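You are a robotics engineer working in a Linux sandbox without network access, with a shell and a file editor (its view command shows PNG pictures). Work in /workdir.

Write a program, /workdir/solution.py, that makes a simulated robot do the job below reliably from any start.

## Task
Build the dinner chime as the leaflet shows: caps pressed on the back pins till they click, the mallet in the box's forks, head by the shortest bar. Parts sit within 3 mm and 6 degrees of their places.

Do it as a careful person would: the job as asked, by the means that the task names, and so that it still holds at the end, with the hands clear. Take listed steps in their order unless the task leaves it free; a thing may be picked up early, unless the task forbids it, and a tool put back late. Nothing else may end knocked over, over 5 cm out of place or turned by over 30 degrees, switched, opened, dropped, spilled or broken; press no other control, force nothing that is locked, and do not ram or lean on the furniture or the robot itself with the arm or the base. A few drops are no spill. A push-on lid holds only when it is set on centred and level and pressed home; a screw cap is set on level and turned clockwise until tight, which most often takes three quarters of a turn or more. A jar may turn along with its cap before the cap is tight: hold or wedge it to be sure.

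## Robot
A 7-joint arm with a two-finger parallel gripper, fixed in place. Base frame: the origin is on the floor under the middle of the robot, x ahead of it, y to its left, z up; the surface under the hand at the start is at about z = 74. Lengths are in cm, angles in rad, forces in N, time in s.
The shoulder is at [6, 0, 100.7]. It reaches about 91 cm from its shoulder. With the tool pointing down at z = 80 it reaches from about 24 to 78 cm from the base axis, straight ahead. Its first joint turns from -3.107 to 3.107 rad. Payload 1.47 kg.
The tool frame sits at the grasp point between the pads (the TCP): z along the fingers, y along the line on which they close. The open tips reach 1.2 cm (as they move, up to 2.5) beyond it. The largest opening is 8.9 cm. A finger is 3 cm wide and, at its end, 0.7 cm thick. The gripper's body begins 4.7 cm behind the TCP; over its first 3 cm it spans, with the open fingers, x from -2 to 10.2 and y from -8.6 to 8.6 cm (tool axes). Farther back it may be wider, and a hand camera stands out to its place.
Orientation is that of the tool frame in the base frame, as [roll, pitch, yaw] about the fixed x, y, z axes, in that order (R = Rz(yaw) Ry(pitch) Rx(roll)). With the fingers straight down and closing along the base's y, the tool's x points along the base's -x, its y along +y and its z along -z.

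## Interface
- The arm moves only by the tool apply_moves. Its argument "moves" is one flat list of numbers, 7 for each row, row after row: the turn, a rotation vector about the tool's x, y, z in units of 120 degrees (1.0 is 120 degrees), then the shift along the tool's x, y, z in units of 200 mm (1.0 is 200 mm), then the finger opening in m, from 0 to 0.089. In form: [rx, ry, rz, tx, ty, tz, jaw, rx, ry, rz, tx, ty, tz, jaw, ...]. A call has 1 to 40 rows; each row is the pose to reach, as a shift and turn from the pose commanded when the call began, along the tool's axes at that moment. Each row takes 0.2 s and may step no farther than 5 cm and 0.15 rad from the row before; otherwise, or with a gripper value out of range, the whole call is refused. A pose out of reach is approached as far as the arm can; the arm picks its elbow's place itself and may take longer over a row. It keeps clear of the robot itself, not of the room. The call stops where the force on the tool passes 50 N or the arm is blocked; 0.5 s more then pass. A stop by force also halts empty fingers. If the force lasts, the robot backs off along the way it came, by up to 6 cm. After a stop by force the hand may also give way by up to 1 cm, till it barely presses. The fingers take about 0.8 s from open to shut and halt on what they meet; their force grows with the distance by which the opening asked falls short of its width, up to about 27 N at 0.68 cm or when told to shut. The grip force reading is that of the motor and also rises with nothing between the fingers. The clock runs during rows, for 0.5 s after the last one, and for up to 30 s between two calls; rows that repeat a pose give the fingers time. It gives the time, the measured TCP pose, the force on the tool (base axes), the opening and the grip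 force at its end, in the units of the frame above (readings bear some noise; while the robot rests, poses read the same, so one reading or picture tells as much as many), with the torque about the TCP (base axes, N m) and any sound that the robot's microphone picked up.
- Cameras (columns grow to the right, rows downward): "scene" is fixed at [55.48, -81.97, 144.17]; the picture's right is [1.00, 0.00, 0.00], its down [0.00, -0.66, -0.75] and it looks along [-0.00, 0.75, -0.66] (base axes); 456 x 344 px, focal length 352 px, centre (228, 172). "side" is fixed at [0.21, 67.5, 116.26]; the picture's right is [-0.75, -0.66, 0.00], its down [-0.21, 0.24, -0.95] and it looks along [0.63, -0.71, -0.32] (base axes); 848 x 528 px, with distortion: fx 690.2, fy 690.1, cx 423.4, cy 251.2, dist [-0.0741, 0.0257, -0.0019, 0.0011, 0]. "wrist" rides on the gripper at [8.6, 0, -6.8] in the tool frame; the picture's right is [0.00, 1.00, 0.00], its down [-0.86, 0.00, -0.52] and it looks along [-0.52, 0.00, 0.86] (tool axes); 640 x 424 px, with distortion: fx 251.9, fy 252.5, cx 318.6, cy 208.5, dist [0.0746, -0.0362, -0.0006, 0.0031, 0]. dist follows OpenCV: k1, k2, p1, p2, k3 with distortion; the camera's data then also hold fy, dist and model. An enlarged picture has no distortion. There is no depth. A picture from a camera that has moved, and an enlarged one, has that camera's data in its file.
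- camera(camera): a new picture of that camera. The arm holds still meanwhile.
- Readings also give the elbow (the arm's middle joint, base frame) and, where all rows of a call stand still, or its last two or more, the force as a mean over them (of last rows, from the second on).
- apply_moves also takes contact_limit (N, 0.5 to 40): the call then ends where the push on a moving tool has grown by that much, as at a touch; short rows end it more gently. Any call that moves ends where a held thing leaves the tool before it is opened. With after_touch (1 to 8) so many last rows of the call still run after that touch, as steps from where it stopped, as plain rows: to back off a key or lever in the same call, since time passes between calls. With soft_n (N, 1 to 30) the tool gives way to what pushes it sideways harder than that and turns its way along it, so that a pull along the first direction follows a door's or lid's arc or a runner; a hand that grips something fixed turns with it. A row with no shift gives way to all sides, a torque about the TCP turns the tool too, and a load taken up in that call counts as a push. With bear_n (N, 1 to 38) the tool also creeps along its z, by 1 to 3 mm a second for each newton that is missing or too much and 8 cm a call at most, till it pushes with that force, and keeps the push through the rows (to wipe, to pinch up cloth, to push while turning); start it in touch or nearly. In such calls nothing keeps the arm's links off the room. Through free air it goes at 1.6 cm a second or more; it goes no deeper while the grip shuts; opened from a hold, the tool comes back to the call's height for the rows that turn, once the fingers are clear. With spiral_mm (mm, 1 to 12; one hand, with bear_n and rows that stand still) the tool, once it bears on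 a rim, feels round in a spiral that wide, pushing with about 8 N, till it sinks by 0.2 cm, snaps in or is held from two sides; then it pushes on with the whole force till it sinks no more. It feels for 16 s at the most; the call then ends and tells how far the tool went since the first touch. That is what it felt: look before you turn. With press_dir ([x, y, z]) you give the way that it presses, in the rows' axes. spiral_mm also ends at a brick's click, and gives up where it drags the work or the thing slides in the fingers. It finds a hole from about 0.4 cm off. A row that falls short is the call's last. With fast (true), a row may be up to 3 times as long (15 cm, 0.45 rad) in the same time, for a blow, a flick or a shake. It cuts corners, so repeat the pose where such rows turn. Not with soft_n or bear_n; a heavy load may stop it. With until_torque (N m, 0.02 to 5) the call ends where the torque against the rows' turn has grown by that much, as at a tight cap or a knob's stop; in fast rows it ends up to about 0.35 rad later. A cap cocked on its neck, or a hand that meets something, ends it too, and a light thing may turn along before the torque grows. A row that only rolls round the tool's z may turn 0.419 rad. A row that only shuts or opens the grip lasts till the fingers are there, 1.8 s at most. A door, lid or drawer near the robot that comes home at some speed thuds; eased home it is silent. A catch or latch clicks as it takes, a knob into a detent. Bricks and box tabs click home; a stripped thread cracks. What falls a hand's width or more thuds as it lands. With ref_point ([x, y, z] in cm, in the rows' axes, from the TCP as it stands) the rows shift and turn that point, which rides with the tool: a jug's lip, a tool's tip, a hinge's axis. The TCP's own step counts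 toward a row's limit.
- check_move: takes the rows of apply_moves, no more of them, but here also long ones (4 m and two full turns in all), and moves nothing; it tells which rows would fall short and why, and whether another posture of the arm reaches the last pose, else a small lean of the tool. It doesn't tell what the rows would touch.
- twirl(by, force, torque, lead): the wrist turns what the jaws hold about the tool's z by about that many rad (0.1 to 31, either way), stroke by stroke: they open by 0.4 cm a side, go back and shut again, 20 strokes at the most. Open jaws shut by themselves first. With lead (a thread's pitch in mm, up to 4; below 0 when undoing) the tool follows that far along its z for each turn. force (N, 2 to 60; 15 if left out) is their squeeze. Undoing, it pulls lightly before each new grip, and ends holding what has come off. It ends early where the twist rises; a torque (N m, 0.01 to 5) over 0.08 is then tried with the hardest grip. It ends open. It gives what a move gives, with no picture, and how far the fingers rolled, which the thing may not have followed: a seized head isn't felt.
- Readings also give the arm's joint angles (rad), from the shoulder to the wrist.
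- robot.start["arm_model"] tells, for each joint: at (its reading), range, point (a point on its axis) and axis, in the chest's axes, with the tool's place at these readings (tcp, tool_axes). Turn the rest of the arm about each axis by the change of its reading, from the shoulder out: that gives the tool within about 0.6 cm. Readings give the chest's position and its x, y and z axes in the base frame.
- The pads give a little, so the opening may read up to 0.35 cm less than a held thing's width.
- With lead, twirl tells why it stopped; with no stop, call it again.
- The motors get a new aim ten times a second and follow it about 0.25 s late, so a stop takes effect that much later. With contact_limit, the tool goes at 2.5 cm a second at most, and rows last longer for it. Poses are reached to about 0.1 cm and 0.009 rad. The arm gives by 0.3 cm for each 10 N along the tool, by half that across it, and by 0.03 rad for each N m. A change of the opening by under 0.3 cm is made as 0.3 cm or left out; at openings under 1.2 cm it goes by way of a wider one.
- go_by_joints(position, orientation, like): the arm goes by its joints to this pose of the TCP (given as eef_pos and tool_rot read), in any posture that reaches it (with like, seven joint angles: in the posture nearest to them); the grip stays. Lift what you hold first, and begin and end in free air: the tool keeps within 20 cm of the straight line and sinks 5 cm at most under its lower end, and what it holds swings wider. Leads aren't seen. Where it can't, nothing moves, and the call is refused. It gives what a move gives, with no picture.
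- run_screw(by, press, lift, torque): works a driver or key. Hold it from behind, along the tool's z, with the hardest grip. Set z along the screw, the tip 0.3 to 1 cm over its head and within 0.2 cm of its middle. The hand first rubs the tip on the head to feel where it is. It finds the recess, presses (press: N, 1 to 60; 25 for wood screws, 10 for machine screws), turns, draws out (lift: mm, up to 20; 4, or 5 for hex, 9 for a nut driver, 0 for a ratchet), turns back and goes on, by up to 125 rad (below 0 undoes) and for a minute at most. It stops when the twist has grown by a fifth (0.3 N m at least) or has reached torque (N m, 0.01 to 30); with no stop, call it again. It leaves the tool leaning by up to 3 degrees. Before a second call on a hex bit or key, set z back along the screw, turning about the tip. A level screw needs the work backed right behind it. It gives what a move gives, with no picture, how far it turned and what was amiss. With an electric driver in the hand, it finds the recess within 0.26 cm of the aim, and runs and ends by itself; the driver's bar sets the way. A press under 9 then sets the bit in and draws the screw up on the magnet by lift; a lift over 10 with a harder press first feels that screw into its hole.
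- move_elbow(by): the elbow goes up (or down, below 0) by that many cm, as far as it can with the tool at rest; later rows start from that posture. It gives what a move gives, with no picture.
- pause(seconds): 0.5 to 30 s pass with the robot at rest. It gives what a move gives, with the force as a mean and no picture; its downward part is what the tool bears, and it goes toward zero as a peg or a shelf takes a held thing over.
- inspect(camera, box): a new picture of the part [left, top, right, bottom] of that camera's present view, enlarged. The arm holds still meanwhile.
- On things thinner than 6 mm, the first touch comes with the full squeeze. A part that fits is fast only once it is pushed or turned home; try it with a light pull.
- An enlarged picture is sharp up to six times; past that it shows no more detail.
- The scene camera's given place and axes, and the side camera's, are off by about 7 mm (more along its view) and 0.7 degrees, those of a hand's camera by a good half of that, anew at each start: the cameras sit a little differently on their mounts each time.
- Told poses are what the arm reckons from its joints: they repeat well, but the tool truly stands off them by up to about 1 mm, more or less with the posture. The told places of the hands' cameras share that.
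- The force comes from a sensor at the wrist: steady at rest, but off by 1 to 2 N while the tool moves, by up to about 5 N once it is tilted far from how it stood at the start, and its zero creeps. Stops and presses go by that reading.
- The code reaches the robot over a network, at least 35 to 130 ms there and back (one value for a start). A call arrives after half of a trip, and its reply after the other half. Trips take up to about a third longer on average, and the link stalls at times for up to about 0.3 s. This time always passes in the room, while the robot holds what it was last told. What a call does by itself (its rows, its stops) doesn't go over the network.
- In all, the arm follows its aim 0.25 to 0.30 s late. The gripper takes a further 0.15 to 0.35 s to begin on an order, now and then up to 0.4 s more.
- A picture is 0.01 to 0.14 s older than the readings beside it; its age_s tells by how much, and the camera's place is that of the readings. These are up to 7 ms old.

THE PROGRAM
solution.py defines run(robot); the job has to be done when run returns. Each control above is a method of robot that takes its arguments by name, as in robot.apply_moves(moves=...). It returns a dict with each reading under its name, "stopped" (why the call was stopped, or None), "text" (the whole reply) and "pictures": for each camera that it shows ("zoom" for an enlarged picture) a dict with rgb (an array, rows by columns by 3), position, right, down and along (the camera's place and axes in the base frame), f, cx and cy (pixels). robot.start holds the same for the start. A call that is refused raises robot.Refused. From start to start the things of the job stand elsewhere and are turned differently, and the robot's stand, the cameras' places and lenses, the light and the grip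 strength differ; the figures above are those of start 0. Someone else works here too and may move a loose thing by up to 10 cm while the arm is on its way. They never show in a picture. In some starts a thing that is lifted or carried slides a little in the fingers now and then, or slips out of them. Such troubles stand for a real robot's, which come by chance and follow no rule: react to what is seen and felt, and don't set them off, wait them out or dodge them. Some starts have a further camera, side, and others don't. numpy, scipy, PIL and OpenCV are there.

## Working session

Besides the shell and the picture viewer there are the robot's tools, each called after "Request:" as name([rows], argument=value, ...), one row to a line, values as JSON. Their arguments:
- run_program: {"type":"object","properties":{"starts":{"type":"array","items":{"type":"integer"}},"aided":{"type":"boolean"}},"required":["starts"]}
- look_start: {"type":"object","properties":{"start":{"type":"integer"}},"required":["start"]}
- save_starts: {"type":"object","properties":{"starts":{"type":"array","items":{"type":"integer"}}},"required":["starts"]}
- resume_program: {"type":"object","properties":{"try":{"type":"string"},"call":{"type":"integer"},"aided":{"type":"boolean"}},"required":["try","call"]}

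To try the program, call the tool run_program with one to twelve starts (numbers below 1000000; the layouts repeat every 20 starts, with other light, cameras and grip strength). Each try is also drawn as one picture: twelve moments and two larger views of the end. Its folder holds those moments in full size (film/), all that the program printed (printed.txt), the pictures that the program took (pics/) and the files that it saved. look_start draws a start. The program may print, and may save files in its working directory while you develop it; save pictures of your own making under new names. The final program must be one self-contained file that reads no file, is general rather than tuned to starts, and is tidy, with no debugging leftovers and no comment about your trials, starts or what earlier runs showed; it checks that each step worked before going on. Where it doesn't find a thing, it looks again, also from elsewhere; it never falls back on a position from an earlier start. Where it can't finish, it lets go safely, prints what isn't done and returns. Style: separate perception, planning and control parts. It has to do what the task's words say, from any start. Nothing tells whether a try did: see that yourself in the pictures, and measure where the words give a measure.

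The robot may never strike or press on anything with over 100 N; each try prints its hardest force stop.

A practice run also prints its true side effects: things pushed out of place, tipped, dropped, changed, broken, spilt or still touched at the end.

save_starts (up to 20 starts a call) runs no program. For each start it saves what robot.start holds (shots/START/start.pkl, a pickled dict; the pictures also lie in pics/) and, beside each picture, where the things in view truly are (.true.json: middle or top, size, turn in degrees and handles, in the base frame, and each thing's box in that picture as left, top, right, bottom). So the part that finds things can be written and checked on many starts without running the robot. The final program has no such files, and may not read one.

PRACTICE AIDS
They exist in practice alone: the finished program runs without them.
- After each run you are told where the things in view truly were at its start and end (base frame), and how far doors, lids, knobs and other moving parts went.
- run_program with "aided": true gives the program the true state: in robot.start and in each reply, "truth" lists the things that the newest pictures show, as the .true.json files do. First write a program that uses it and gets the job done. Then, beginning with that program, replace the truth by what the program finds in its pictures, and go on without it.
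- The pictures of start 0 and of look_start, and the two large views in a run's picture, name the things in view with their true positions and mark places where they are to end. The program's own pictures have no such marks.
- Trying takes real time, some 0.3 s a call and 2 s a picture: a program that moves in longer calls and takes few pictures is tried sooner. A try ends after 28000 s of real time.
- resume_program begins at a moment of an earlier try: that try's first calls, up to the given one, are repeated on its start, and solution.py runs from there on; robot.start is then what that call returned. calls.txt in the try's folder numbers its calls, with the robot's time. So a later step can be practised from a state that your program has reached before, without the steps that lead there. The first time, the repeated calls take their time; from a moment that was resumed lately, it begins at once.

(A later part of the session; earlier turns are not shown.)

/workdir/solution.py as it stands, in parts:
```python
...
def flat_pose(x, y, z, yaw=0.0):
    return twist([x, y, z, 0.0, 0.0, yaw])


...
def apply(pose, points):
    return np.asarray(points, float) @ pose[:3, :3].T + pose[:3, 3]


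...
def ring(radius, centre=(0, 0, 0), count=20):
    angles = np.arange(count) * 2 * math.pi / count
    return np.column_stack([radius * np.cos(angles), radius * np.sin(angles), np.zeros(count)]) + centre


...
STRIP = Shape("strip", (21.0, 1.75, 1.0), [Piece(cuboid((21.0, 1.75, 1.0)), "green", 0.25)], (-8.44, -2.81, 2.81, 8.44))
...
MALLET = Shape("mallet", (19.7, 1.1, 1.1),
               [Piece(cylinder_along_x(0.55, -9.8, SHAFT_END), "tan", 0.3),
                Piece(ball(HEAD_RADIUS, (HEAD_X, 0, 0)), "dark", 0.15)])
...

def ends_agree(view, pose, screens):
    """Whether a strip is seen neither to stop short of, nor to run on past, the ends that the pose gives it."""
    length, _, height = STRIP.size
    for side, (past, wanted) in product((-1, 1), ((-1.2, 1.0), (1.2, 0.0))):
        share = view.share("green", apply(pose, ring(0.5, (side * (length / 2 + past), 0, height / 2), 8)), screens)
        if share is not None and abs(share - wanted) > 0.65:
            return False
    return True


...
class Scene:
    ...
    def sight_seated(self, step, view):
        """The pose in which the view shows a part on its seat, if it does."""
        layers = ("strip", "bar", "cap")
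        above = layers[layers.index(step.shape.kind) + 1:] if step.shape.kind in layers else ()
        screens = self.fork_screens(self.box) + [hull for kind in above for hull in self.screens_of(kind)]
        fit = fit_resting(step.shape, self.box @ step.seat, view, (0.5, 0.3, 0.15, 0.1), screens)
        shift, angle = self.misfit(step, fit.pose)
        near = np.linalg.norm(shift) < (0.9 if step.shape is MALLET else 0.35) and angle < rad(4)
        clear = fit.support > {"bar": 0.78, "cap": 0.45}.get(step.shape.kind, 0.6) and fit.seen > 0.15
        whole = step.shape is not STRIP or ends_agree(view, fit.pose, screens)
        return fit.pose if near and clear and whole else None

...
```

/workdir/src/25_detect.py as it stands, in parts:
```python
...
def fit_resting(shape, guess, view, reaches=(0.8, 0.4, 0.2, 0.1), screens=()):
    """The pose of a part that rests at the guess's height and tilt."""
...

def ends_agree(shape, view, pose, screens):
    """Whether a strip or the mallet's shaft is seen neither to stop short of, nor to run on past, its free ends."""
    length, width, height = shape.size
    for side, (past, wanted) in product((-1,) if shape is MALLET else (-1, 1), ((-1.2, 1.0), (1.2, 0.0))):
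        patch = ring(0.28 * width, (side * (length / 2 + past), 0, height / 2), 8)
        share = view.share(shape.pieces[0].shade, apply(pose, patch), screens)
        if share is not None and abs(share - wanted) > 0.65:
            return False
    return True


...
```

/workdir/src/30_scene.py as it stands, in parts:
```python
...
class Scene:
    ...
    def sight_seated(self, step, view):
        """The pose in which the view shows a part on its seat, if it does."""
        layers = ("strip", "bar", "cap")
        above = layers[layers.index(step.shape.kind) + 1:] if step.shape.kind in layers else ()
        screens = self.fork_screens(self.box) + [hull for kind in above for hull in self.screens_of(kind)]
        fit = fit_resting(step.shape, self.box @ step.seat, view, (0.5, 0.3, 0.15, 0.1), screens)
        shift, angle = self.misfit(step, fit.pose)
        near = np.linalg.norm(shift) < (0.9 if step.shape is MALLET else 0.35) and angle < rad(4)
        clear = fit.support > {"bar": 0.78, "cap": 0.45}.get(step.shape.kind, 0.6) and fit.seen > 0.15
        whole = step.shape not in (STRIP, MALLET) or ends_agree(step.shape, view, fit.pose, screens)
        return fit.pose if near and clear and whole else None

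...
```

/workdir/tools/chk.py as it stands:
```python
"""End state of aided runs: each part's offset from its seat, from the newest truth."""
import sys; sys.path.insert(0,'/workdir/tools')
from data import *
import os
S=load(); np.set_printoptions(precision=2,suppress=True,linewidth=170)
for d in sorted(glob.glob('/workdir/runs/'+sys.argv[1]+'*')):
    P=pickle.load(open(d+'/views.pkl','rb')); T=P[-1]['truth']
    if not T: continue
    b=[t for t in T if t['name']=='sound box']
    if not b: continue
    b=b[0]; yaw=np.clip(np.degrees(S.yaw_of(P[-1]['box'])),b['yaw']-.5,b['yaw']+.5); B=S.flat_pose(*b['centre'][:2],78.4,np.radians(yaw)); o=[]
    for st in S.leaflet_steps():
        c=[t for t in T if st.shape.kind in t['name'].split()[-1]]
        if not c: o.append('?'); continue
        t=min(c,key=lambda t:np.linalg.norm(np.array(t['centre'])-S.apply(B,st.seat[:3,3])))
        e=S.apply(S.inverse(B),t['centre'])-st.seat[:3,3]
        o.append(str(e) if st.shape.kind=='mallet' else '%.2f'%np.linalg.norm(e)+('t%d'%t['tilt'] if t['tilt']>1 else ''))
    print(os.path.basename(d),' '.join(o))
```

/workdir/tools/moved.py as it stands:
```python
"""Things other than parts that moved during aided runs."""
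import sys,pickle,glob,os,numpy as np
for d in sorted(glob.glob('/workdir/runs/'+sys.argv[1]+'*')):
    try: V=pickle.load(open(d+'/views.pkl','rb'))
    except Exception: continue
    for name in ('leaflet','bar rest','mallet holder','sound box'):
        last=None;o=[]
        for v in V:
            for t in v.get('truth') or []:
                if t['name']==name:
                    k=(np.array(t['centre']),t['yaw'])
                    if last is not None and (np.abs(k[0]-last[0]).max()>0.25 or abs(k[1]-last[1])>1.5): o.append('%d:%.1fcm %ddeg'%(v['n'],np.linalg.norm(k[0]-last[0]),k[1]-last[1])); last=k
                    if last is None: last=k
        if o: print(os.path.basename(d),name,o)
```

```bash
cd /workdir && python - <<'E'
def rep(f,a,b):
    s=open(f).read(); assert s.count(a)==1,(f,a,s.count(a)); open(f,'w').write(s.replace(a,b))
rep('src/25_detect.py','''def ends_agree(shape, view, pose, screens):
    """Whether a strip or the mallet's shaft is seen neither to stop short of, nor to run on past, its free ends."""
    length, width, height = shape.size
    for side, (past, wanted) in product((-1,) if shape is MALLET else (-1, 1), ((-1.2, 1.0), (1.2, 0.0))):
        patch = ring(0.28 * width, (side * (length / 2 + past), 0, height / 2), 8)
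        share = view.share(shape.pieces[0].shade, apply(pose, patch), screens)
''','''def ends_agree(view, pose, screens):
    """Whether a strip is seen neither to stop short of, nor to run on past, the ends that the pose gives it."""
    length, _, height = STRIP.size
    for side, (past, wanted) in product((-1, 1), ((-1.2, 1.0), (1.2, 0.0))):
        share = view.share("green", apply(pose, ring(0.5, (side * (length / 2 + past), 0, height / 2), 8)), screens)
''')
rep('src/30_scene.py','whole = step.shape not in (STRIP, MALLET) or ends_agree(step.shape, view, fit.pose, screens)','whole = step.shape is not STRIP or ends_agree(view, fit.pose, screens)')
rep('src/30_scene.py','''        fit = fit_resting(step.shape, self.box @ step.seat, view, (0.5, 0.3, 0.15, 0.1), screens)
''','''        slides = range(-4, 4) if step.shape is MALLET else [0]      # the forks let the mallet lie anywhere lengthwise
        fits = [fit_resting(step.shape, self.box @ step.seat @ flat_pose(x, 0, 0), view, (0.5, 0.3, 0.15, 0.1), screens)
                for x in slides]
        fit = max(fits, key=lambda fit: fit.support * fit.seen)
''')
E
./build.sh && awk 'length>120' solution.py | head -3 | cut -c1-60; cat src/[0-9]*.py | awk 'length>120'
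```

```text
2329 solution.py
def _p(T): return '(%.2f %.2f %.2f|%.1f %.1f %.1f)' % (*T[:3
            r = f(**k); _STATE['n'] += 1; _STATE['t'] = r.ge
                extra = [l for l in r['text'].split('\n') if
```

Request:
run_program(starts=[307,171,311,312,313,314,315,316,317,318,319,327], aided=true)

```text
start 307: the program ran to its end; ended at 615 s after 388 calls; force stops 0; side effects: none; picture: runs/034_start307/film.png
truly, at the start (base frame, cm): sound box middle [66.5, 6.6, 77.5], turned -176.0 degrees; cushion strip middle [43.9, 5.1, 74.5], turned 78.0 degrees; cushion strip middle [61.9, -10.3, 74.5], turned 1.0 degrees; longest chime bar middle [57.9, 36.5, 75.7], turned -109.0 degrees; long chime bar middle [61.5, 47.1, 75.7], turned -109.0 degrees; short chime bar middle [56.0, 31.2, 75.7], turned -109.0 degrees; shortest chime bar middle [59.7, 41.8, 75.7], turned -109.0 degrees; mallet middle [52.9, -27.7, 76.5], turned 21.0 degrees; pin cap middle [55.3, -14.6, 74.8], turned -124.0 degrees; pin cap middle [70.2, -17.3, 74.8], turned -85.0 degrees; pin cap middle [75.8, -13.6, 74.8], turned -72.0 degrees; pin cap middle [65.8, -23.1, 74.8], turned 24.0 degrees; mallet holder middle [52.7, -27.8, 75.6], turned 21.0 degrees
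truly, at the end (base frame, cm): sound box middle [67.8, 13.5, 77.5], turned -177.0 degrees; cushion strip middle [68.2, 7.6, 78.9], turned -3.0 degrees; cushion strip middle [67.6, 16.4, 78.9], turned 9.0 degrees; longest chime bar middle [76.2, 12.4, 79.7], turned 3.0 degrees; long chime bar middle [70.7, 12.2, 79.7], turned -177.0 degrees; short chime bar middle [65.1, 11.8, 79.7], turned -177.0 degrees; shortest chime bar middle [59.5, 11.5, 79.7], turned -177.0 degrees; mallet middle [67.2, 24.3, 80.3], turned -177.0 degrees; pin cap middle [59.7, 7.9, 81.0], turned -95.0 degrees; pin cap middle [65.3, 7.7, 81.0], turned -55.0 degrees; pin cap middle [70.9, 7.5, 81.0], turned -50.0 degrees; pin cap middle [76.5, 7.2, 81.0], turned 112.0 degrees; bar rest middle [58.8, 39.2, 74.7], turned -109.0 degrees; leaflet middle [95.0, 20.2, 87.3], turned -95.0 degrees
[53] front cushion strip: a strip slipped out of the fingers
[196] cap of the long bar: a cap slipped out of the fingers
[223] cap of the long bar: a cap slipped out of the fingers
[388] The dinner chime is built.
t 615 calls 388 done 11

start 171: the program ran to its end; ended at 422 s after 269 calls; force stops 0; side effects: none; picture: runs/034_start171/film.png
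truly, at the start (base frame, cm): sound box middle [59.9, -6.3, 77.5], turned -169.0 degrees; cushion strip middle [60.9, -25.3, 74.5], turned -5.0 degrees; cushion strip middle [70.0, -31.7, 74.5], turned -2.0 degrees; longest chime bar middle [52.9, 22.1, 75.7], turned -78.0 degrees; long chime bar middle [50.6, 33.0, 75.7], turned -78.0 degrees; short chime bar middle [54.1, 16.6, 75.7], turned -78.0 degrees; shortest chime bar middle [51.8, 27.6, 75.7], turned -78.0 degrees; mallet middle [50.6, -45.2, 76.5], turned 3.0 degrees; pin cap middle [43.7, -29.1, 74.8], turned 43.0 degrees; pin cap middle [55.4, -32.8, 74.8], turned -57.0 degrees; pin cap middle [58.2, -38.1, 74.8], turned -91.0 degrees; pin cap middle [76.0, -38.4, 74.8], turned -104.0 degrees; bar rest middle [52.3, 24.8, 74.7], turned -78.0 degrees
truly, at the end (base frame, cm): sound box middle [53.8, -3.4, 77.5], turned -170.0 degrees; cushion strip middle [54.9, -9.2, 78.9], turned 4.0 degrees; cushion strip middle [53.4, -0.5, 78.9], turned 15.0 degrees; longest chime bar middle [62.4, -3.5, 79.7], turned -170.0 degrees; long chime bar middle [56.8, -4.4, 79.7], turned -170.0 degrees; short chime bar middle [51.3, -5.4, 79.7], turned -170.0 degrees; shortest chime bar middle [45.8, -6.4, 79.7], turned -170.0 degrees; mallet middle [51.9, 7.3, 80.3], turned -170.0 degrees; pin cap middle [52.0, -9.4, 81.0], turned 78.0 degrees; pin cap middle [63.3, -8.6, 81.0], turned -33.0 degrees; pin cap middle [57.7, -9.0, 81.0], turned -71.0 degrees; pin cap middle [46.4, -9.9, 81.0], turned -133.0 degrees; bar rest middle [52.3, 24.8, 74.7], turned -78.0 degrees; leaflet middle [89.4, -5.1, 87.3], turned -92.0 degrees
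[188] cap of the short bar: a cap slipped out of the fingers
[269] The dinner chime is built.
t 422 calls 269 done 11

start 311: the program ran to its end; ended at 410 s after 252 calls; force stops 0; side effects: none; picture: runs/034_start311/film.png
truly, at the start (base frame, cm): sound box middle [59.9, -6.3, 77.5], turned -169.0 degrees; cushion strip middle [60.9, -25.3, 74.5], turned -5.0 degrees; cushion strip middle [70.0, -31.7, 74.5], turned -2.0 degrees; longest chime bar middle [52.9, 22.1, 75.7], turned -78.0 degrees; long chime bar middle [50.6, 33.0, 75.7], turned -78.0 degrees; short chime bar middle [54.1, 16.6, 75.7], turned -78.0 degrees; shortest chime bar middle [51.8, 27.6, 75.7], turned -78.0 degrees; mallet middle [50.6, -45.2, 76.5], turned 3.0 degrees; pin cap middle [43.7, -29.1, 74.8], turned 43.0 degrees; pin cap middle [55.4, -32.8, 74.8], turned -57.0 degrees; pin cap middle [58.2, -38.1, 74.8], turned -91.0 degrees; pin cap middle [76.0, -38.4, 74.8], turned -104.0 degrees; mallet holder middle [50.3, -45.2, 75.6], turned 3.0 degrees
truly, at the end (base frame, cm): sound box middle [59.9, -6.3, 77.5], turned -169.0 degrees; cushion strip middle [61.0, -12.2, 78.9], turned 5.0 degrees; cushion strip middle [59.4, -3.5, 78.9], turned 16.0 degrees; longest chime bar middle [68.5, -6.3, 79.7], turned -170.0 degrees; long chime bar middle [62.9, -7.3, 79.7], turned -170.0 degrees; short chime bar middle [57.5, -8.4, 79.7], turned -169.0 degrees; shortest chime bar middle [52.0, -9.4, 79.7], turned -170.0 degrees; mallet middle [57.9, 4.4, 80.3], turned -169.0 degrees; pin cap middle [63.8, -11.9, 81.0], turned 70.0 degrees; pin cap middle [58.2, -12.4, 81.0], turned -29.0 degrees; pin cap middle [69.4, -11.4, 81.0], turned -60.0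 degrees; pin cap middle [52.6, -12.9, 81.0], turned -124.0 degrees; leaflet middle [89.4, -5.1, 87.3], turned -92.0 degrees; bar rest middle [52.3, 24.8, 74.7], turned -78.0 degrees
[252] The dinner chime is built.
t 410 calls 252 done 11

start 312: the program ran to its end; ended at 455 s after 264 calls; force stops 0; side effects: none; picture: runs/034_start312/film.png
truly, at the start (base frame, cm): sound box middle [61.8, -11.2, 77.5], turned -106.0 degrees; cushion strip middle [61.1, -30.7, 74.5], turned 177.0 degrees; cushion strip middle [72.2, -53.7, 74.5], turned 179.0 degrees; longest chime bar middle [60.4, 20.3, 75.7], turned -121.0 degrees; long chime bar middle [66.1, 30.0, 75.7], turned -121.0 degrees; short chime bar middle [57.5, 15.5, 75.7], turned -121.0 degrees; shortest chime bar middle [63.2, 25.1, 75.7], turned -121.0 degrees; mallet middle [61.5, -45.5, 76.5], turned 4.0 degrees; pin cap middle [38.0, -32.4, 74.8], turned -111.0 degrees; pin cap middle [52.1, -37.1, 74.8], turned -173.0 degrees; pin cap middle [64.8, -38.4, 74.8], turned -65.0 degrees; pin cap middle [81.6, -28.5, 74.8], turned -58.0 degrees; bar rest middle [61.8, 22.7, 74.7], turned -121.0 degrees
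truly, at the end (base frame, cm): sound box middle [67.4, -7.6, 77.5], turned -106.0 degrees; cushion strip middle [73.1, -9.3, 78.9], turned 68.0 degrees; cushion strip middle [64.6, -6.9, 78.9], turned -100.0 degrees; longest chime bar middle [71.2, 0.0, 79.7], turned -106.0 degrees; long chime bar middle [69.6, -5.3, 79.7], turned -106.0 degrees; short chime bar middle [68.1, -10.7, 79.7], turned -106.0 degrees; shortest chime bar middle [66.5, -16.1, 79.7], turned -107.0 degrees; mallet middle [57.0, -4.7, 80.3], turned -106.0 degrees; pin cap middle [72.0, -11.9, 81.0], turned -84.0 degrees; pin cap middle [76.2, -1.4, 81.0], turned -140.0 degrees; pin cap middle [74.1, -6.7, 81.0], turned -45.0 degrees; pin cap middle [70.0, -17.1, 81.0], turned -78.0 degrees; bar rest middle [61.8, 22.7, 74.7], turned -121.0 degrees; leaflet middle [94.4, 0.3, 87.3], turned -92.0 degrees; mallet holder middle [61.2, -45.6, 75.6], turned 4.0 degrees
[264] The dinner chime is built.
t 455 calls 264 done 11

start 313: the program ran to its end; ended at 408 s after 243 calls; force stops 0; side effects: none; picture: runs/034_start313/film.png
truly, at the start (base frame, cm): sound box middle [68.0, -5.7, 77.5], turned -84.0 degrees; cushion strip middle [57.7, -26.6, 74.5], turned -6.0 degrees; cushion strip middle [59.0, -31.9, 74.5], turned 178.0 degrees; longest chime bar middle [61.2, 22.1, 75.7], turned -83.0 degrees; long chime bar middle [59.9, 33.3, 75.7], turned -83.0 degrees; short chime bar middle [61.8, 16.6, 75.7], turned -83.0 degrees; shortest chime bar middle [60.5, 27.7, 75.7], turned -83.0 degrees; mallet middle [59.8, -42.5, 76.5], turned -2.0 degrees; pin cap middle [42.5, -36.3, 74.8], turned -80.0 degrees; pin cap middle [53.5, -37.3, 74.8], turned -51.0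 degrees; pin cap middle [77.7, -32.8, 74.8], turned -114.0 degrees; pin cap middle [85.6, -32.0, 74.8], turned 58.0 degrees; mallet holder middle [59.5, -42.5, 75.6], turned -2.0 degrees
truly, at the end (base frame, cm): sound box middle [67.6, -5.9, 77.5], turned -85.0 degrees; cushion strip middle [64.7, -6.1, 78.9], turned 101.0 degrees; cushion strip middle [73.5, -5.3, 78.9], turned -90.0 degrees; longest chime bar middle [68.4, 2.6, 79.7], turned -85.0 degrees; long chime bar middle [68.9, -3.0, 79.7], turned -85.0 degrees; short chime bar middle [69.3, -8.6, 79.7], turned -84.0 degrees; shortest chime bar middle [69.8, -14.1, 79.7], turned -85.0 degrees; mallet middle [56.8, -6.9, 80.3], turned -85.0 degrees; pin cap middle [73.5, 3.1, 81.0], turned -32.0 degrees; pin cap middle [73.5, -2.5, 81.0], turned -14.0 degrees; pin cap middle [73.5, -8.2, 81.0], turned -99.0 degrees; pin cap middle [73.4, -13.8, 81.0], turned 34.0 degrees; leaflet middle [93.1, -0.6, 87.3], turned -91.0 degrees; bar rest middle [60.8, 24.9, 74.7], turned -83.0 degrees; mallet holder middle [59.5, -42.4, 75.6], turned -2.0 degrees
[243] The dinner chime is built.
t 408 calls 243 done 11

start 314: the program ran to its end; ended at 384 s after 241 calls; force stops 0; side effects: none; picture: runs/034_start314/film.png
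truly, at the start (base frame, cm): sound box middle [54.2, -46.0, 77.5], turned -135.0 degrees; cushion strip middle [37.3, -29.9, 74.5], turned -123.0 degrees; cushion strip middle [28.1, -53.1, 74.5], turned -17.0 degrees; longest chime bar middle [68.9, -21.9, 75.7], turned -124.0 degrees; long chime bar middle [75.1, -12.6, 75.7], turned -124.0 degrees; short chime bar middle [65.8, -26.6, 75.7], turned -124.0 degrees; shortest chime bar middle [72.0, -17.3, 75.7], turned -124.0 degrees; mallet middle [17.2, -70.3, 76.5], turned -30.0 degrees; pin cap middle [24.2, -61.5, 74.8], turned -124.0 degrees; pin cap middle [37.7, -62.8, 74.8], turned -163.0 degrees; pin cap middle [26.8, -65.0, 74.8], turned -105.0 degrees; pin cap middle [40.9, -71.7, 74.8], turned -103.0 degrees; bar rest middle [70.4, -19.6, 74.7], turned -124.0 degrees
truly, at the end (base frame, cm): sound box middle [54.2, -46.0, 77.5], turned -135.0 degrees; cushion strip middle [58.4, -50.2, 78.9], turned 39.0 degrees; cushion strip middle [52.2, -43.9, 78.9], turned 50.0 degrees; longest chime bar middle [61.2, -41.2, 79.7], turned -136.0 degrees; long chime bar middle [57.3, -45.1, 79.7], turned -136.0 degrees; short chime bar middle [53.3, -49.0, 79.7], turned -136.0 degrees; shortest chime bar middle [49.3, -53.0, 79.7], turned -135.0 degrees; mallet middle [46.6, -38.2, 80.3], turned -135.0 degrees; pin cap middle [56.2, -52.0, 81.0], turned -95.0 degrees; pin cap middle [64.9, -44.9, 81.0], turned -135.0 degrees; pin cap middle [60.5, -48.4, 81.0], turned -75.0 degrees; pin cap middle [51.8, -55.5, 81.0], turned -89.0 degrees; leaflet middle [72.7, -67.6, 87.3], turned -141.0 degrees; bar rest middle [70.4, -19.6, 74.7], turned -124.0 degrees
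[241] The dinner chime is built.
t 383 calls 241 done 11

start 315: the program ran to its end; ended at 396 s after 249 calls; force stops 0; side effects: none; picture: runs/034_start315/film.png
truly, at the start (base frame, cm): sound box middle [60.7, -11.3, 77.5], turned -90.0 degrees; cushion strip middle [57.7, -29.2, 74.5], turned 1.0 degrees; cushion strip middle [41.6, -47.4, 74.5], turned -93.0 degrees; longest chime bar middle [60.9, 13.9, 75.7], turned -69.0 degrees; long chime bar middle [56.8, 24.4, 75.7], turned -69.0 degrees; short chime bar middle [62.9, 8.7, 75.7], turned -69.0 degrees; shortest chime bar middle [58.8, 19.2, 75.7], turned -69.0 degrees; mallet middle [66.1, -53.8, 76.5], turned 17.0 degrees; pin cap middle [53.9, -35.6, 74.8], turned 136.0 degrees; pin cap middle [58.3, -43.3, 74.8], turned -116.0 degrees; pin cap middle [68.3, -35.9, 74.8], turned 128.0 degrees; pin cap middle [60.4, -37.3, 74.8], turned -84.0 degrees
truly, at the end (base frame, cm): sound box middle [60.7, -11.3, 77.5], turned -90.0 degrees; cushion strip middle [66.6, -11.4, 78.9], turned 84.0 degrees; cushion strip middle [57.8, -11.3, 78.9], turned -85.0 degrees; longest chime bar middle [62.3, -2.9, 79.7], turned -91.0 degrees; long chime bar middle [62.2, -8.5, 79.7], turned -91.0 degrees; short chime bar middle [62.2, -14.1, 79.7], turned -91.0 degrees; shortest chime bar middle [62.2, -19.7, 79.7], turned -90.0 degrees; mallet middle [49.9, -11.3, 80.3], turned -90.0 degrees; pin cap middle [66.3, -14.1, 81.0], turned 166.0 degrees; pin cap middle [65.7, -19.7, 81.0], turned -96.0 degrees; pin cap middle [66.9, -8.5, 81.0], turned 144.0 degrees; pin cap middle [67.5, -2.9, 81.0], turned -55.0 degrees; bar rest middle [59.9, 16.5, 74.7], turned -69.0 degrees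; leaflet middle [91.8, 0.8, 87.3], turned -86.0 degrees
[249] The dinner chime is built.
t 396 calls 249 done 11

start 316: the program ran to its end; ended at 401 s after 239 calls; force stops 0; side effects: none; picture: runs/034_start316/film.png
truly, at the start (base frame, cm): sound box middle [58.5, -5.1, 77.5], turned -88.0 degrees; cushion strip middle [59.0, -24.4, 74.5], turned -180.0 degrees; cushion strip middle [57.4, -28.8, 74.5], turned -5.0 degrees; longest chime bar middle [69.4, 24.3, 75.7], turned -71.0 degrees; long chime bar middle [65.7, 34.9, 75.7], turned -71.0 degrees; short chime bar middle [71.2, 19.1, 75.7], turned -71.0 degrees; shortest chime bar middle [67.5, 29.6, 75.7], turned -71.0 degrees; mallet middle [59.9, -45.9, 76.5], turned 10.0 degrees; pin cap middle [47.6, -39.1, 74.8], turned -71.0 degrees; pin cap middle [50.8, -34.4, 74.8], turned -11.0 degrees; pin cap middle [75.2, -31.8, 74.8], turned -90.0 degrees; pin cap middle [60.6, -40.2, 74.8], turned 24.0 degrees; mallet holder middle [59.6, -45.9, 75.6], turned 10.0 degrees
truly, at the end (base frame, cm): sound box middle [51.4, -2.6, 77.5], turned -85.0 degrees; cushion strip middle [48.5, -2.8, 78.9], turned -79.0 degrees; cushion strip middle [57.4, -2.0, 78.9], turned 90.0 degrees; longest chime bar middle [52.2, 6.0, 79.7], turned -85.0 degrees; long chime bar middle [52.7, 0.3, 79.7], turned -84.0 degrees; short chime bar middle [53.3, -5.2, 79.7], turned -85.0 degrees; shortest chime bar middle [53.7, -10.8, 79.7], turned -85.0 degrees; mallet middle [40.6, -3.7, 80.3], turned -85.0 degrees; pin cap middle [57.4, 0.8, 81.0], turned -22.0 degrees; pin cap middle [57.3, -4.9, 81.0], turned 23.0 degrees; pin cap middle [57.3, -10.5, 81.0], turned -69.0 degrees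; pin cap middle [57.4, 6.4, 81.0], turned 73.0 degrees; bar rest middle [68.4, 27.0, 74.7], turned -71.0 degrees
[239] The dinner chime is built.
t 401 calls 239 done 11

start 317: the program ran to its end; ended at 399 s after 242 calls; force stops 0; side effects: none; picture: runs/034_start317/film.png
truly, at the start (base frame, cm): sound box middle [65.9, -3.7, 77.5], turned 94.0 degrees; cushion strip middle [61.0, -21.2, 74.5], turned 3.0 degrees; cushion strip middle [65.6, -26.4, 74.5], turned 7.0 degrees; longest chime bar middle [47.3, 24.3, 75.7], turned -123.0 degrees; long chime bar middle [53.5, 33.7, 75.7], turned -123.0 degrees; short chime bar middle [44.3, 19.6, 75.7], turned -123.0 degrees; shortest chime bar middle [50.4, 29.0, 75.7], turned -123.0 degrees; mallet middle [60.7, -42.2, 76.5], turned -33.0 degrees; pin cap middle [52.3, -32.1, 74.8], turned 74.0 degrees; pin cap middle [68.0, -32.1, 74.8], turned -84.0 degrees; pin cap middle [64.5, -33.3, 74.8], turned -88.0 degrees; pin cap middle [78.0, -31.3, 74.8], turned 126.0 degrees
truly, at the end (base frame, cm): sound box middle [65.9, -3.7, 77.5], turned 94.0 degrees; cushion strip middle [68.8, -3.6, 78.9], turned 100.0 degrees; cushion strip middle [60.0, -4.2, 78.9], turned 88.0 degrees; longest chime bar middle [65.1, -12.2, 79.7], turned 95.0 degrees; long chime bar middle [64.7, -6.7, 79.7], turned -86.0 degrees; short chime bar middle [64.3, -1.1, 79.7], turned -86.0 degrees; shortest chime bar middle [63.9, 4.5, 79.7], turned -86.0 degrees; mallet middle [76.9, -2.9, 80.3], turned 94.0 degrees; pin cap middle [59.8, -12.6, 81.0], turned 94.0 degrees; pin cap middle [60.0, -7.0, 81.0], turned -64.0 degrees; pin cap middle [60.1, -1.3, 81.0], turned -54.0 degrees; pin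 cap middle [60.2, 4.3, 81.0], turned 176.0 degrees; leaflet middle [93.7, -8.2, 87.3], turned -87.0 degrees; bar rest middle [48.9, 26.6, 74.7], turned -123.0 degrees; mallet holder middle [60.4, -42.1, 75.6], turned -33.0 degrees
[242] The dinner chime is built.
t 399 calls 242 done 11

start 318: the program ran to its end; ended at 400 s after 238 calls; force stops 0; side effects: none; picture: runs/034_start318/film.png
truly, at the start (base frame, cm): sound box middle [60.8, -4.6, 77.5], turned -90.0 degrees; cushion strip middle [59.3, -24.5, 74.5], turned -179.0 degrees; cushion strip middle [56.5, -29.2, 74.5], turned -1.0 degrees; longest chime bar middle [49.9, 22.6, 75.7], turned -97.0 degrees; long chime bar middle [51.2, 33.7, 75.7], turned -97.0 degrees; short chime bar middle [49.2, 17.1, 75.7], turned -97.0 degrees; shortest chime bar middle [50.5, 28.2, 75.7], turned -97.0 degrees; mallet middle [60.5, -43.4, 76.5], turned -16.0 degrees; pin cap middle [38.8, -25.7, 74.8], turned -7.0 degrees; pin cap middle [53.6, -33.0, 74.8], turned 175.0 degrees; pin cap middle [72.3, -27.5, 74.8], turned -94.0 degrees; pin cap middle [80.0, -33.8, 74.8], turned -128.0 degrees; bar rest middle [50.2, 25.4, 74.7], turned -97.0 degrees; mallet holder middle [60.2, -43.4, 75.6], turned -16.0 degrees
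truly, at the end (base frame, cm): sound box middle [60.9, -4.6, 77.5], turned -90.0 degrees; cushion strip middle [57.9, -4.6, 78.9], turned -85.0 degrees; cushion strip middle [66.7, -4.6, 78.9], turned 84.0 degrees; longest chime bar middle [62.4, 3.7, 79.7], turned -90.0 degrees; long chime bar middle [62.3, -1.9, 79.7], turned -90.0 degrees; short chime bar middle [62.3, -7.5, 79.7], turned -90.0 degrees; shortest chime bar middle [62.3, -13.0, 79.7], turned -90.0 degrees; mallet middle [49.9, -4.7, 80.3], turned -90.0 degrees; pin cap middle [66.5, -7.4, 81.0], turned 27.0 degrees; pin cap middle [67.1, -1.8, 81.0], turned -157.0 degrees; pin cap middle [67.6, 3.8, 81.0], turned -65.0 degrees; pin cap middle [65.9, -13.0, 81.0], turned -150.0 degrees; bar rest middle [50.2, 25.4, 74.7], turned -97.0 degrees; leaflet middle [91.4, -7.1, 87.3], turned -88.0 degrees
[238] The dinner chime is built.
t 399 calls 238 done 11

start 319: the program ran to its end; ended at 403 s after 245 calls; force stops 0; side effects: none; picture: runs/034_start319/film.png
truly, at the start (base frame, cm): sound box middle [50.8, -42.8, 77.5], turned -137.0 degrees; cushion strip middle [36.7, -61.2, 74.5], turned 136.0 degrees; cushion strip middle [31.9, -63.2, 74.5], turned -42.0 degrees; longest chime bar middle [64.6, -19.3, 75.7], turned -159.0 degrees; long chime bar middle [75.1, -15.4, 75.7], turned -159.0 degrees; short chime bar middle [59.4, -21.3, 75.7], turned -159.0 degrees; shortest chime bar middle [69.9, -17.3, 75.7], turned -159.0 degrees; mallet middle [27.6, -75.2, 76.5], turned -40.0 degrees; pin cap middle [8.9, -58.2, 74.8], turned 170.0 degrees; pin cap middle [20.9, -63.3, 74.8], turned 71.0 degrees; pin cap middle [30.5, -69.4, 74.8], turned -100.0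 degrees; pin cap middle [35.5, -73.7, 74.8], turned -155.0 degrees; bar rest middle [67.3, -18.3, 74.7], turned -159.0 degrees
truly, at the end (base frame, cm): sound box middle [50.8, -42.8, 77.5], turned -137.0 degrees; cushion strip middle [48.8, -40.7, 78.9], turned -131.0 degrees; cushion strip middle [54.9, -47.1, 78.9], turned 38.0 degrees; longest chime bar middle [58.0, -38.2, 79.7], turned -137.0 degrees; long chime bar middle [53.9, -41.9, 79.7], turned -137.0 degrees; short chime bar middle [49.9, -45.8, 79.7], turned -137.0 degrees; shortest chime bar middle [45.8, -49.6, 79.7], turned -137.0 degrees; mallet middle [43.3, -35.0, 80.3], turned -137.0 degrees; pin cap middle [57.1, -45.4, 81.0], turned -145.0 degrees; pin cap middle [61.6, -42.0, 81.0], turned 125.0 degrees; pin cap middle [52.6, -48.8, 81.0], turned -67.0 degrees; pin cap middle [48.2, -52.2, 81.0], turned -127.0 degrees; bar rest middle [67.3, -18.3, 74.7], turned -159.0 degrees; leaflet middle [71.8, -68.5, 87.3], turned -134.0 degrees
[245] The dinner chime is built.
t 403 calls 245 done 11

start 327: the program ran to its end; ended at 391 s after 245 calls; force stops 0; side effects: none; picture: runs/034_start327/film.png
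truly, at the start (base frame, cm): sound box middle [66.5, 6.6, 77.5], turned -176.0 degrees; cushion strip middle [43.9, 5.1, 74.5], turned 78.0 degrees; cushion strip middle [61.9, -10.3, 74.5], turned 1.0 degrees; longest chime bar middle [57.9, 36.5, 75.7], turned -109.0 degrees; long chime bar middle [61.5, 47.1, 75.7], turned -109.0 degrees; short chime bar middle [56.0, 31.2, 75.7], turned -109.0 degrees; shortest chime bar middle [59.7, 41.8, 75.7], turned -109.0 degrees; mallet middle [52.9, -27.7, 76.5], turned 21.0 degrees; pin cap middle [55.3, -14.6, 74.8], turned -124.0 degrees; pin cap middle [70.2, -17.3, 74.8], turned -85.0 degrees; pin cap middle [75.8, -13.6, 74.8], turned -72.0 degrees; pin cap middle [65.8, -23.1, 74.8], turned 24.0 degrees; mallet holder middle [52.7, -27.8, 75.6], turned 21.0 degrees
truly, at the end (base frame, cm): sound box middle [66.5, 6.6, 77.5], turned -176.0 degrees; cushion strip middle [67.0, 0.7, 78.9], turned -1.0 degrees; cushion strip middle [66.2, 9.4, 78.9], turned 10.0 degrees; longest chime bar middle [74.9, 5.8, 79.7], turned -176.0 degrees; long chime bar middle [69.3, 5.4, 79.7], turned -176.0 degrees; short chime bar middle [63.7, 4.9, 79.7], turned -176.0 degrees; shortest chime bar middle [58.2, 4.4, 79.7], turned -176.0 degrees; mallet middle [65.7, 17.4, 80.3], turned -176.0 degrees; pin cap middle [69.7, 0.6, 81.0], turned -109.0 degrees; pin cap middle [75.4, 0.5, 81.0], turned -40.0 degrees; pin cap middle [58.5, 0.9, 81.0], turned -58.0 degrees; pin cap middle [64.1, 0.7, 81.0], turned 53.0 degrees; leaflet middle [95.0, 20.2, 87.3], turned -95.0 degrees; bar rest middle [58.8, 39.2, 74.7], turned -109.0 degrees; mallet holder middle [52.6, -27.8, 75.6], turned 21.0 degrees
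[245] The dinner chime is built.
t 391 calls 245 done 11
```

```bash
cd /workdir && python tools/chk.py 034; python tools/moved.py 034; for s in 307 171 313; do echo "#### $s"; python tools/story.py 034_start$s 0 400 | cut -c1-220; done; grep -h "TRUE mallet in tool" runs/034*/log.txt | cut -c1-120
```

```text
034_start171 0.09 0.11 0.10 0.02 0.04 0.08 0.06 0.08 0.04 0.04 [-0.    0.05 -0.02]
034_start307 0.07 0.04 0.10 0.05 0.05 0.03 0.08 0.05 0.02 0.05 [-0.04  0.1  -0.02]
034_start311 0.09 0.08 0.13 0.07 0.12 0.08 0.07 0.05 0.04 0.02 [-0.09  0.03 -0.02]
034_start312 0.11 0.09 0.12 0.01 0.01 0.08 0.08 0.13 0.11 0.05 [-0.02  0.12 -0.02]
034_start313 0.11 0.04 0.01 0.04 0.05 0.05 0.14 0.10 0.05 0.05 [ 0.06  0.07 -0.02]
034_start314 0.03 0.08 0.10 0.07 0.04 0.04 0.10 0.07 0.04 0.09 [-0.2   0.03 -0.02]
034_start315 0.09 0.02 0.08 0.01 0.01 0.02 0.04 0.02 0.04 0.07 [-0.    0.12 -0.02]
034_start316 0.12 0.08 0.14 0.08 0.15 0.02 0.08 0.10 0.05 0.04 [ 0.04  0.06 -0.02]
034_start317 0.10 0.10 0.12 0.15 0.13 0.10 0.08 0.12 0.02 0.06 [ 0.02 -0.11 -0.02]
034_start318 0.12 0.08 0.10 0.14 0.14 0.09 0.05 0.01 0.04 0.08 [ 0.08 -0.08 -0.02]
034_start319 0.03 0.02 0.12 0.07 0.10 0.09 0.11 0.04 0.05 0.07 [ 0.04  0.1  -0.02]
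034_start327 0.05 0.13 0.11 0.13 0.12 0.08 0.02 0.07 0.07 0.01 [-0.05  0.09 -0.02]
034_start171 sound box ['17:6.8cm -1deg']
034_start307 sound box ['21:7.0cm -1deg']
034_start312 sound box ['23:6.7cm 0deg']
034_start313 sound box ['110:0.4cm -1deg']
034_start316 sound box ['16:7.7cm 3deg']
#### 307
T! 
18 ===== back cushion strip table_z 73.97 P(c0.2 l-0 t11) P(c0.0 l-0 t68) take18 seat27 T! bear confirm41 
42 ===== front cushion strip table_z 73.97 P(c0.0 l-0 t11) take42 seat51 
53 PRINT front cushion strip: a strip slipped out of the fingers 
53 ===== front cushion strip table_z 73.97 ex 
66 fit(62.09 -10.22 74.57 t0 s1.00) T[62.0 -10.2 74.5] t0 y1.0 P(c0.0 l0 t11) take66 seat74 T! confirm83 
84 ===== longest bar table_z 73.97 P(c2.4 l8 t-54) take84 seat92 T! bear confirm103 
104 ===== long bar table_z 73.97 P(c1.6 l-15 t120) take104 seat113 T! confirm122 
123 ===== short bar table_z 73.97 P(c0.3 l-0 t-51) take123 seat131 T! bear confirm141 
142 ===== shortest bar table_z 73.97 P(c0.1 l-0 t-57) take142 seat151 T! confirm160 
161 ===== cap of the longest bar table_z 73.97 P(c0.1 l15 t-49) P(c0.0 l15 t-90) P(c0.0 l15 t-99) P(c0.0 l15 t-103) take161 seat170 T! press_home179 snap 
183 ===== cap of the long bar table_z 73.97 P(c0.0 l15 t-34) P(c0.0 l15 t-45) P(c0.0 l15 t-44) take183 seat193 
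196 PRINT cap of the long bar: a cap slipped out of the fingers 
196 ===== cap of the long bar table_z 73.97 ex 
211 fit(66.20 -19.83 74.89 t180 s0.93) T[66.1 -19.8 74.8] t180 y30.0 P(c10.4 l65 t-62) take211 put_down220 
223 PRINT cap of the long bar: a cap slipped out of the fingers 
223 ===== cap of the long bar table_z 73.97 ex 
238 fit(65.55 -17.63 74.89 t180 s0.94) T[65.5 -17.6 74.8] t180 y44.0 P(c10.4 l65 t-48) take238 put_down247 T! ex 
268 fit(64.13 -9.74 74.81 t86 s0.68) T[64.1 -9.7 74.8] t87 y-22.0 P(c2.9 l-7 t78) take268 put_down277 T! ex 
298 fit(61.23 -8.93 74.87 t0 s0.96) T[61.2 -8.9 74.8] t0 y-68.0 P(c0.0 l15 t9) take298 seat307 T! press_home316 snap 
320 ===== cap of the short bar table_z 73.97 P(c0.0 l15 t15) P(c0.0 l15 t16) take320 seat330 T! press_home339 T! T! 
343 ===== cap of the shortest bar table_z 73.97 P(c0.0 l15 t20) take343 seat352 T! press_home361 T! T! 
365 ===== mallet table_z 73.97 P(c0.6 l-0 t-130) take365 seat374 T! true_up_mallet384 confirm384 check386 
388 PRINT The dinner chime is built.
#### 171
T! 
22 ===== back cushion strip table_z 73.96 P(c0.4 l8 t24) P(c0.0 l-0 t19) take22 seat31 T! confirm40 
41 ===== front cushion strip table_z 73.96 P(c0.4 l8 t24) take41 seat49 T! confirm58 
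59 ===== longest bar table_z 73.96 P(c0.1 l-0 t-13) take59 seat67 T! confirm76 
77 ===== long bar table_z 73.96 P(c0.1 l-0 t-25) take77 seat85 T! confirm94 
95 ===== short bar table_z 73.96 P(c0.2 l-0 t-7) take95 seat103 T! confirm112 
113 ===== shortest bar table_z 73.96 P(c0.1 l-0 t-19) take113 seat121 T! bear confirm131 
132 ===== cap of the longest bar table_z 73.96 P(c0.0 l15 t-69) P(c0.0 l15 t-71) P(c0.6 l30 t-1) P(c0.0 l15 t-67) take132 seat142 T! press_home151 T! T! 
155 ===== cap of the long bar table_z 73.96 P(c0.0 l15 t-69) P(c0.6 l30 t-1) P(c0.0 l15 t-67) take155 seat164 T! press_home173 T! T! 
177 ===== cap of the short bar table_z 73.96 P(c0.6 l30 t-1) P(c0.0 l15 t-82) take177 seat186 
188 PRINT cap of the short bar: a cap slipped out of the fingers 
188 ===== cap of the short bar table_z 73.96 ex 
203 fit(43.75 -29.00 74.93 t0 s0.98) T[43.8 -28.9 74.8] t0 y52.0 P(c0.0 l8 t8) take203 seat212 T! press_home221 T! T! 
225 ===== cap of the shortest bar table_z 73.96 P(c0.5 l30 t-1) take225 seat234 T! press_home244 T! 
247 ===== mallet table_z 73.96 P(c0.6 l-0 t-132) take247 seat255 T! true_up_mallet265 confirm265 check267 
269 PRINT The dinner chime is built.
#### 313
T! 
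17 ===== back cushion strip table_z 74.02 P(c0.3 l-0 t28) P(c0.3 l-0 t21) take17 seat26 T! confirm35 
36 ===== front cushion strip table_z 74.02 P(c0.1 l-0 t21) take36 seat44 T! confirm53 
54 ===== longest bar table_z 74.02 P(c0.3 l-0 t-16) take54 seat62 T! confirm71 
72 ===== long bar table_z 74.02 P(c0.1 l-0 t-26) take72 seat80 T! confirm89 
90 ===== short bar table_z 74.02 P(c0.1 l-0 t-10) take90 seat98 T! bear SPIRAL confirm109 
110 ===== shortest bar table_z 74.02 P(c0.1 l-0 t-21) take110 seat119 T! confirm128 
129 ===== cap of the longest bar table_z 74.02 P(c2.7 l48 t-8) P(c0.4 l30 t10) P(c0.0 l15 t23) P(c0.0 l15 t15) take129 seat138 T! press_home147 snap 
151 ===== cap of the long bar table_z 74.02 P(c2.7 l48 t-8) P(c0.4 l30 t10) P(c0.0 l15 t23) take151 seat161 T! press_home170 snap 
174 ===== cap of the short bar table_z 74.02 P(c2.7 l48 t-8) P(c0.4 l30 t10) take174 seat184 T! press_home193 snap 
197 ===== cap of the shortest bar table_z 74.02 P(c2.7 l48 t-8) take197 seat207 T! press_home217 snap 
221 ===== mallet table_z 74.02 P(c0.2 l8 t36) take221 seat230 T! true_up_mallet239 confirm239 check241 
243 PRINT The dinner chime is built.
[259 404s]    TRUE mallet in tool [1.6  0.02 1.55] est-true [-0.1  -0.03  0.24] tilt 1 est 0.4
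[261 407s]    TRUE mallet in tool [ 1.69 -0.01  1.54] est-true [-0.18 -0.04  0.23] tilt 1 est 0.1
[378 596s]    TRUE mallet in tool [1.48 0.03 1.33] est-true [0.02 0.08 0.03] tilt 1 est 0.4
[380 599s]    TRUE mallet in tool [1.54 0.02 1.3 ] est-true [-0.04  0.05 -0.01] tilt 0 est 0.1
[233 374s]    TRUE mallet in tool [ 1.59 -0.05  1.28] est-true [-0.07 -0.11 -0.03] tilt 0 est 0.3
[235 376s]    TRUE mallet in tool [ 1.57 -0.02  1.3 ] est-true [-0.07 -0.02 -0.  ] tilt 0 est 0.2
[243 416s]    TRUE mallet in tool [-0.55  0.05  1.6 ] est-true [0.02 0.07 0.09] tilt 0 est 1.6
[245 420s]    TRUE mallet in tool [-0.52  0.07  1.59] est-true [0.06 0.08 0.08] tilt 2 est 0.4
[233 392s]    TRUE mallet in tool [-1.7   0.01  1.21] est-true [0.06 0.12 0.08] tilt 0 est 1.9
[235 395s]    TRUE mallet in tool [-1.71  0.07  1.21] est-true [0.1  0.12 0.07] tilt 2 est 0.2
[231 368s]    TRUE mallet in tool [-1.77  0.03  1.16] est-true [-0.02  0.21 -0.17] tilt 1 est 3.2
[233 370s]    TRUE mallet in tool [-1.8   0.04  1.16] est-true [0.07 0.11 0.16] tilt 4 est 2.2
[230 362s]    TRUE mallet in tool [0.99 0.08 2.88] est-true [-0.05  0.22 -0.25] tilt 0 est 4.1
[232 365s]    TRUE mallet in tool [1.   0.15 2.88] est-true [-0.07  0.23 -0.25] tilt 4 est 0.4
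[229 385s]    TRUE mallet in tool [-1.86 -0.08  1.16] est-true [-0.08  0.15  0.12] tilt 1 est 1.9
[231 388s]    TRUE mallet in tool [-1.81 -0.07  1.15] est-true [-0.08  0.19  0.11] tilt 2 est 0.2
[232 383s]    TRUE mallet in tool [-1.68  0.08  1.53] est-true [-0.03 -0.23  0.06] tilt 0 est 2.0
[234 386s]    TRUE mallet in tool [-1.67  0.06  1.53] est-true [-0.02 -0.23  0.07] tilt 2 est 0.2
[228 383s]    TRUE mallet in tool [-1.69 -0.13  1.4 ] est-true [-0.18  0.08  0.13] tilt 1 est 0.2
[230 386s]    TRUE mallet in tool [-1.7  -0.14  1.42] est-true [-0.19  0.08  0.15] tilt 1 est 0.2
[235 386s]    TRUE mallet in tool [-0.54  0.1   1.61] est-true [ 0.16  0.14 -0.36] tilt 0 est 4.7
[237 389s]    TRUE mallet in tool [-0.61  0.1   1.59] est-true [ 0.12  0.11 -0.33] tilt 5 est 0.2
[228 364s]    TRUE mallet in tool [1.58 0.13 1.31] est-true [-0.1  0.2  0. ] tilt 0 est 0.1
[230 367s]    TRUE mallet in tool [1.56 0.12 1.27] est-true [-0.08  0.19 -0.04] tilt 0 est 0.1
[235 373s]    TRUE mallet in tool [1.57 0.13 1.25] est-true [-0.08  0.19 -0.06] tilt 0 est 0.4
[237 376s]    TRUE mallet in tool [1.57 0.14 1.27] est-true [-0.08  0.22 -0.04] tilt 0 est 0.4
```

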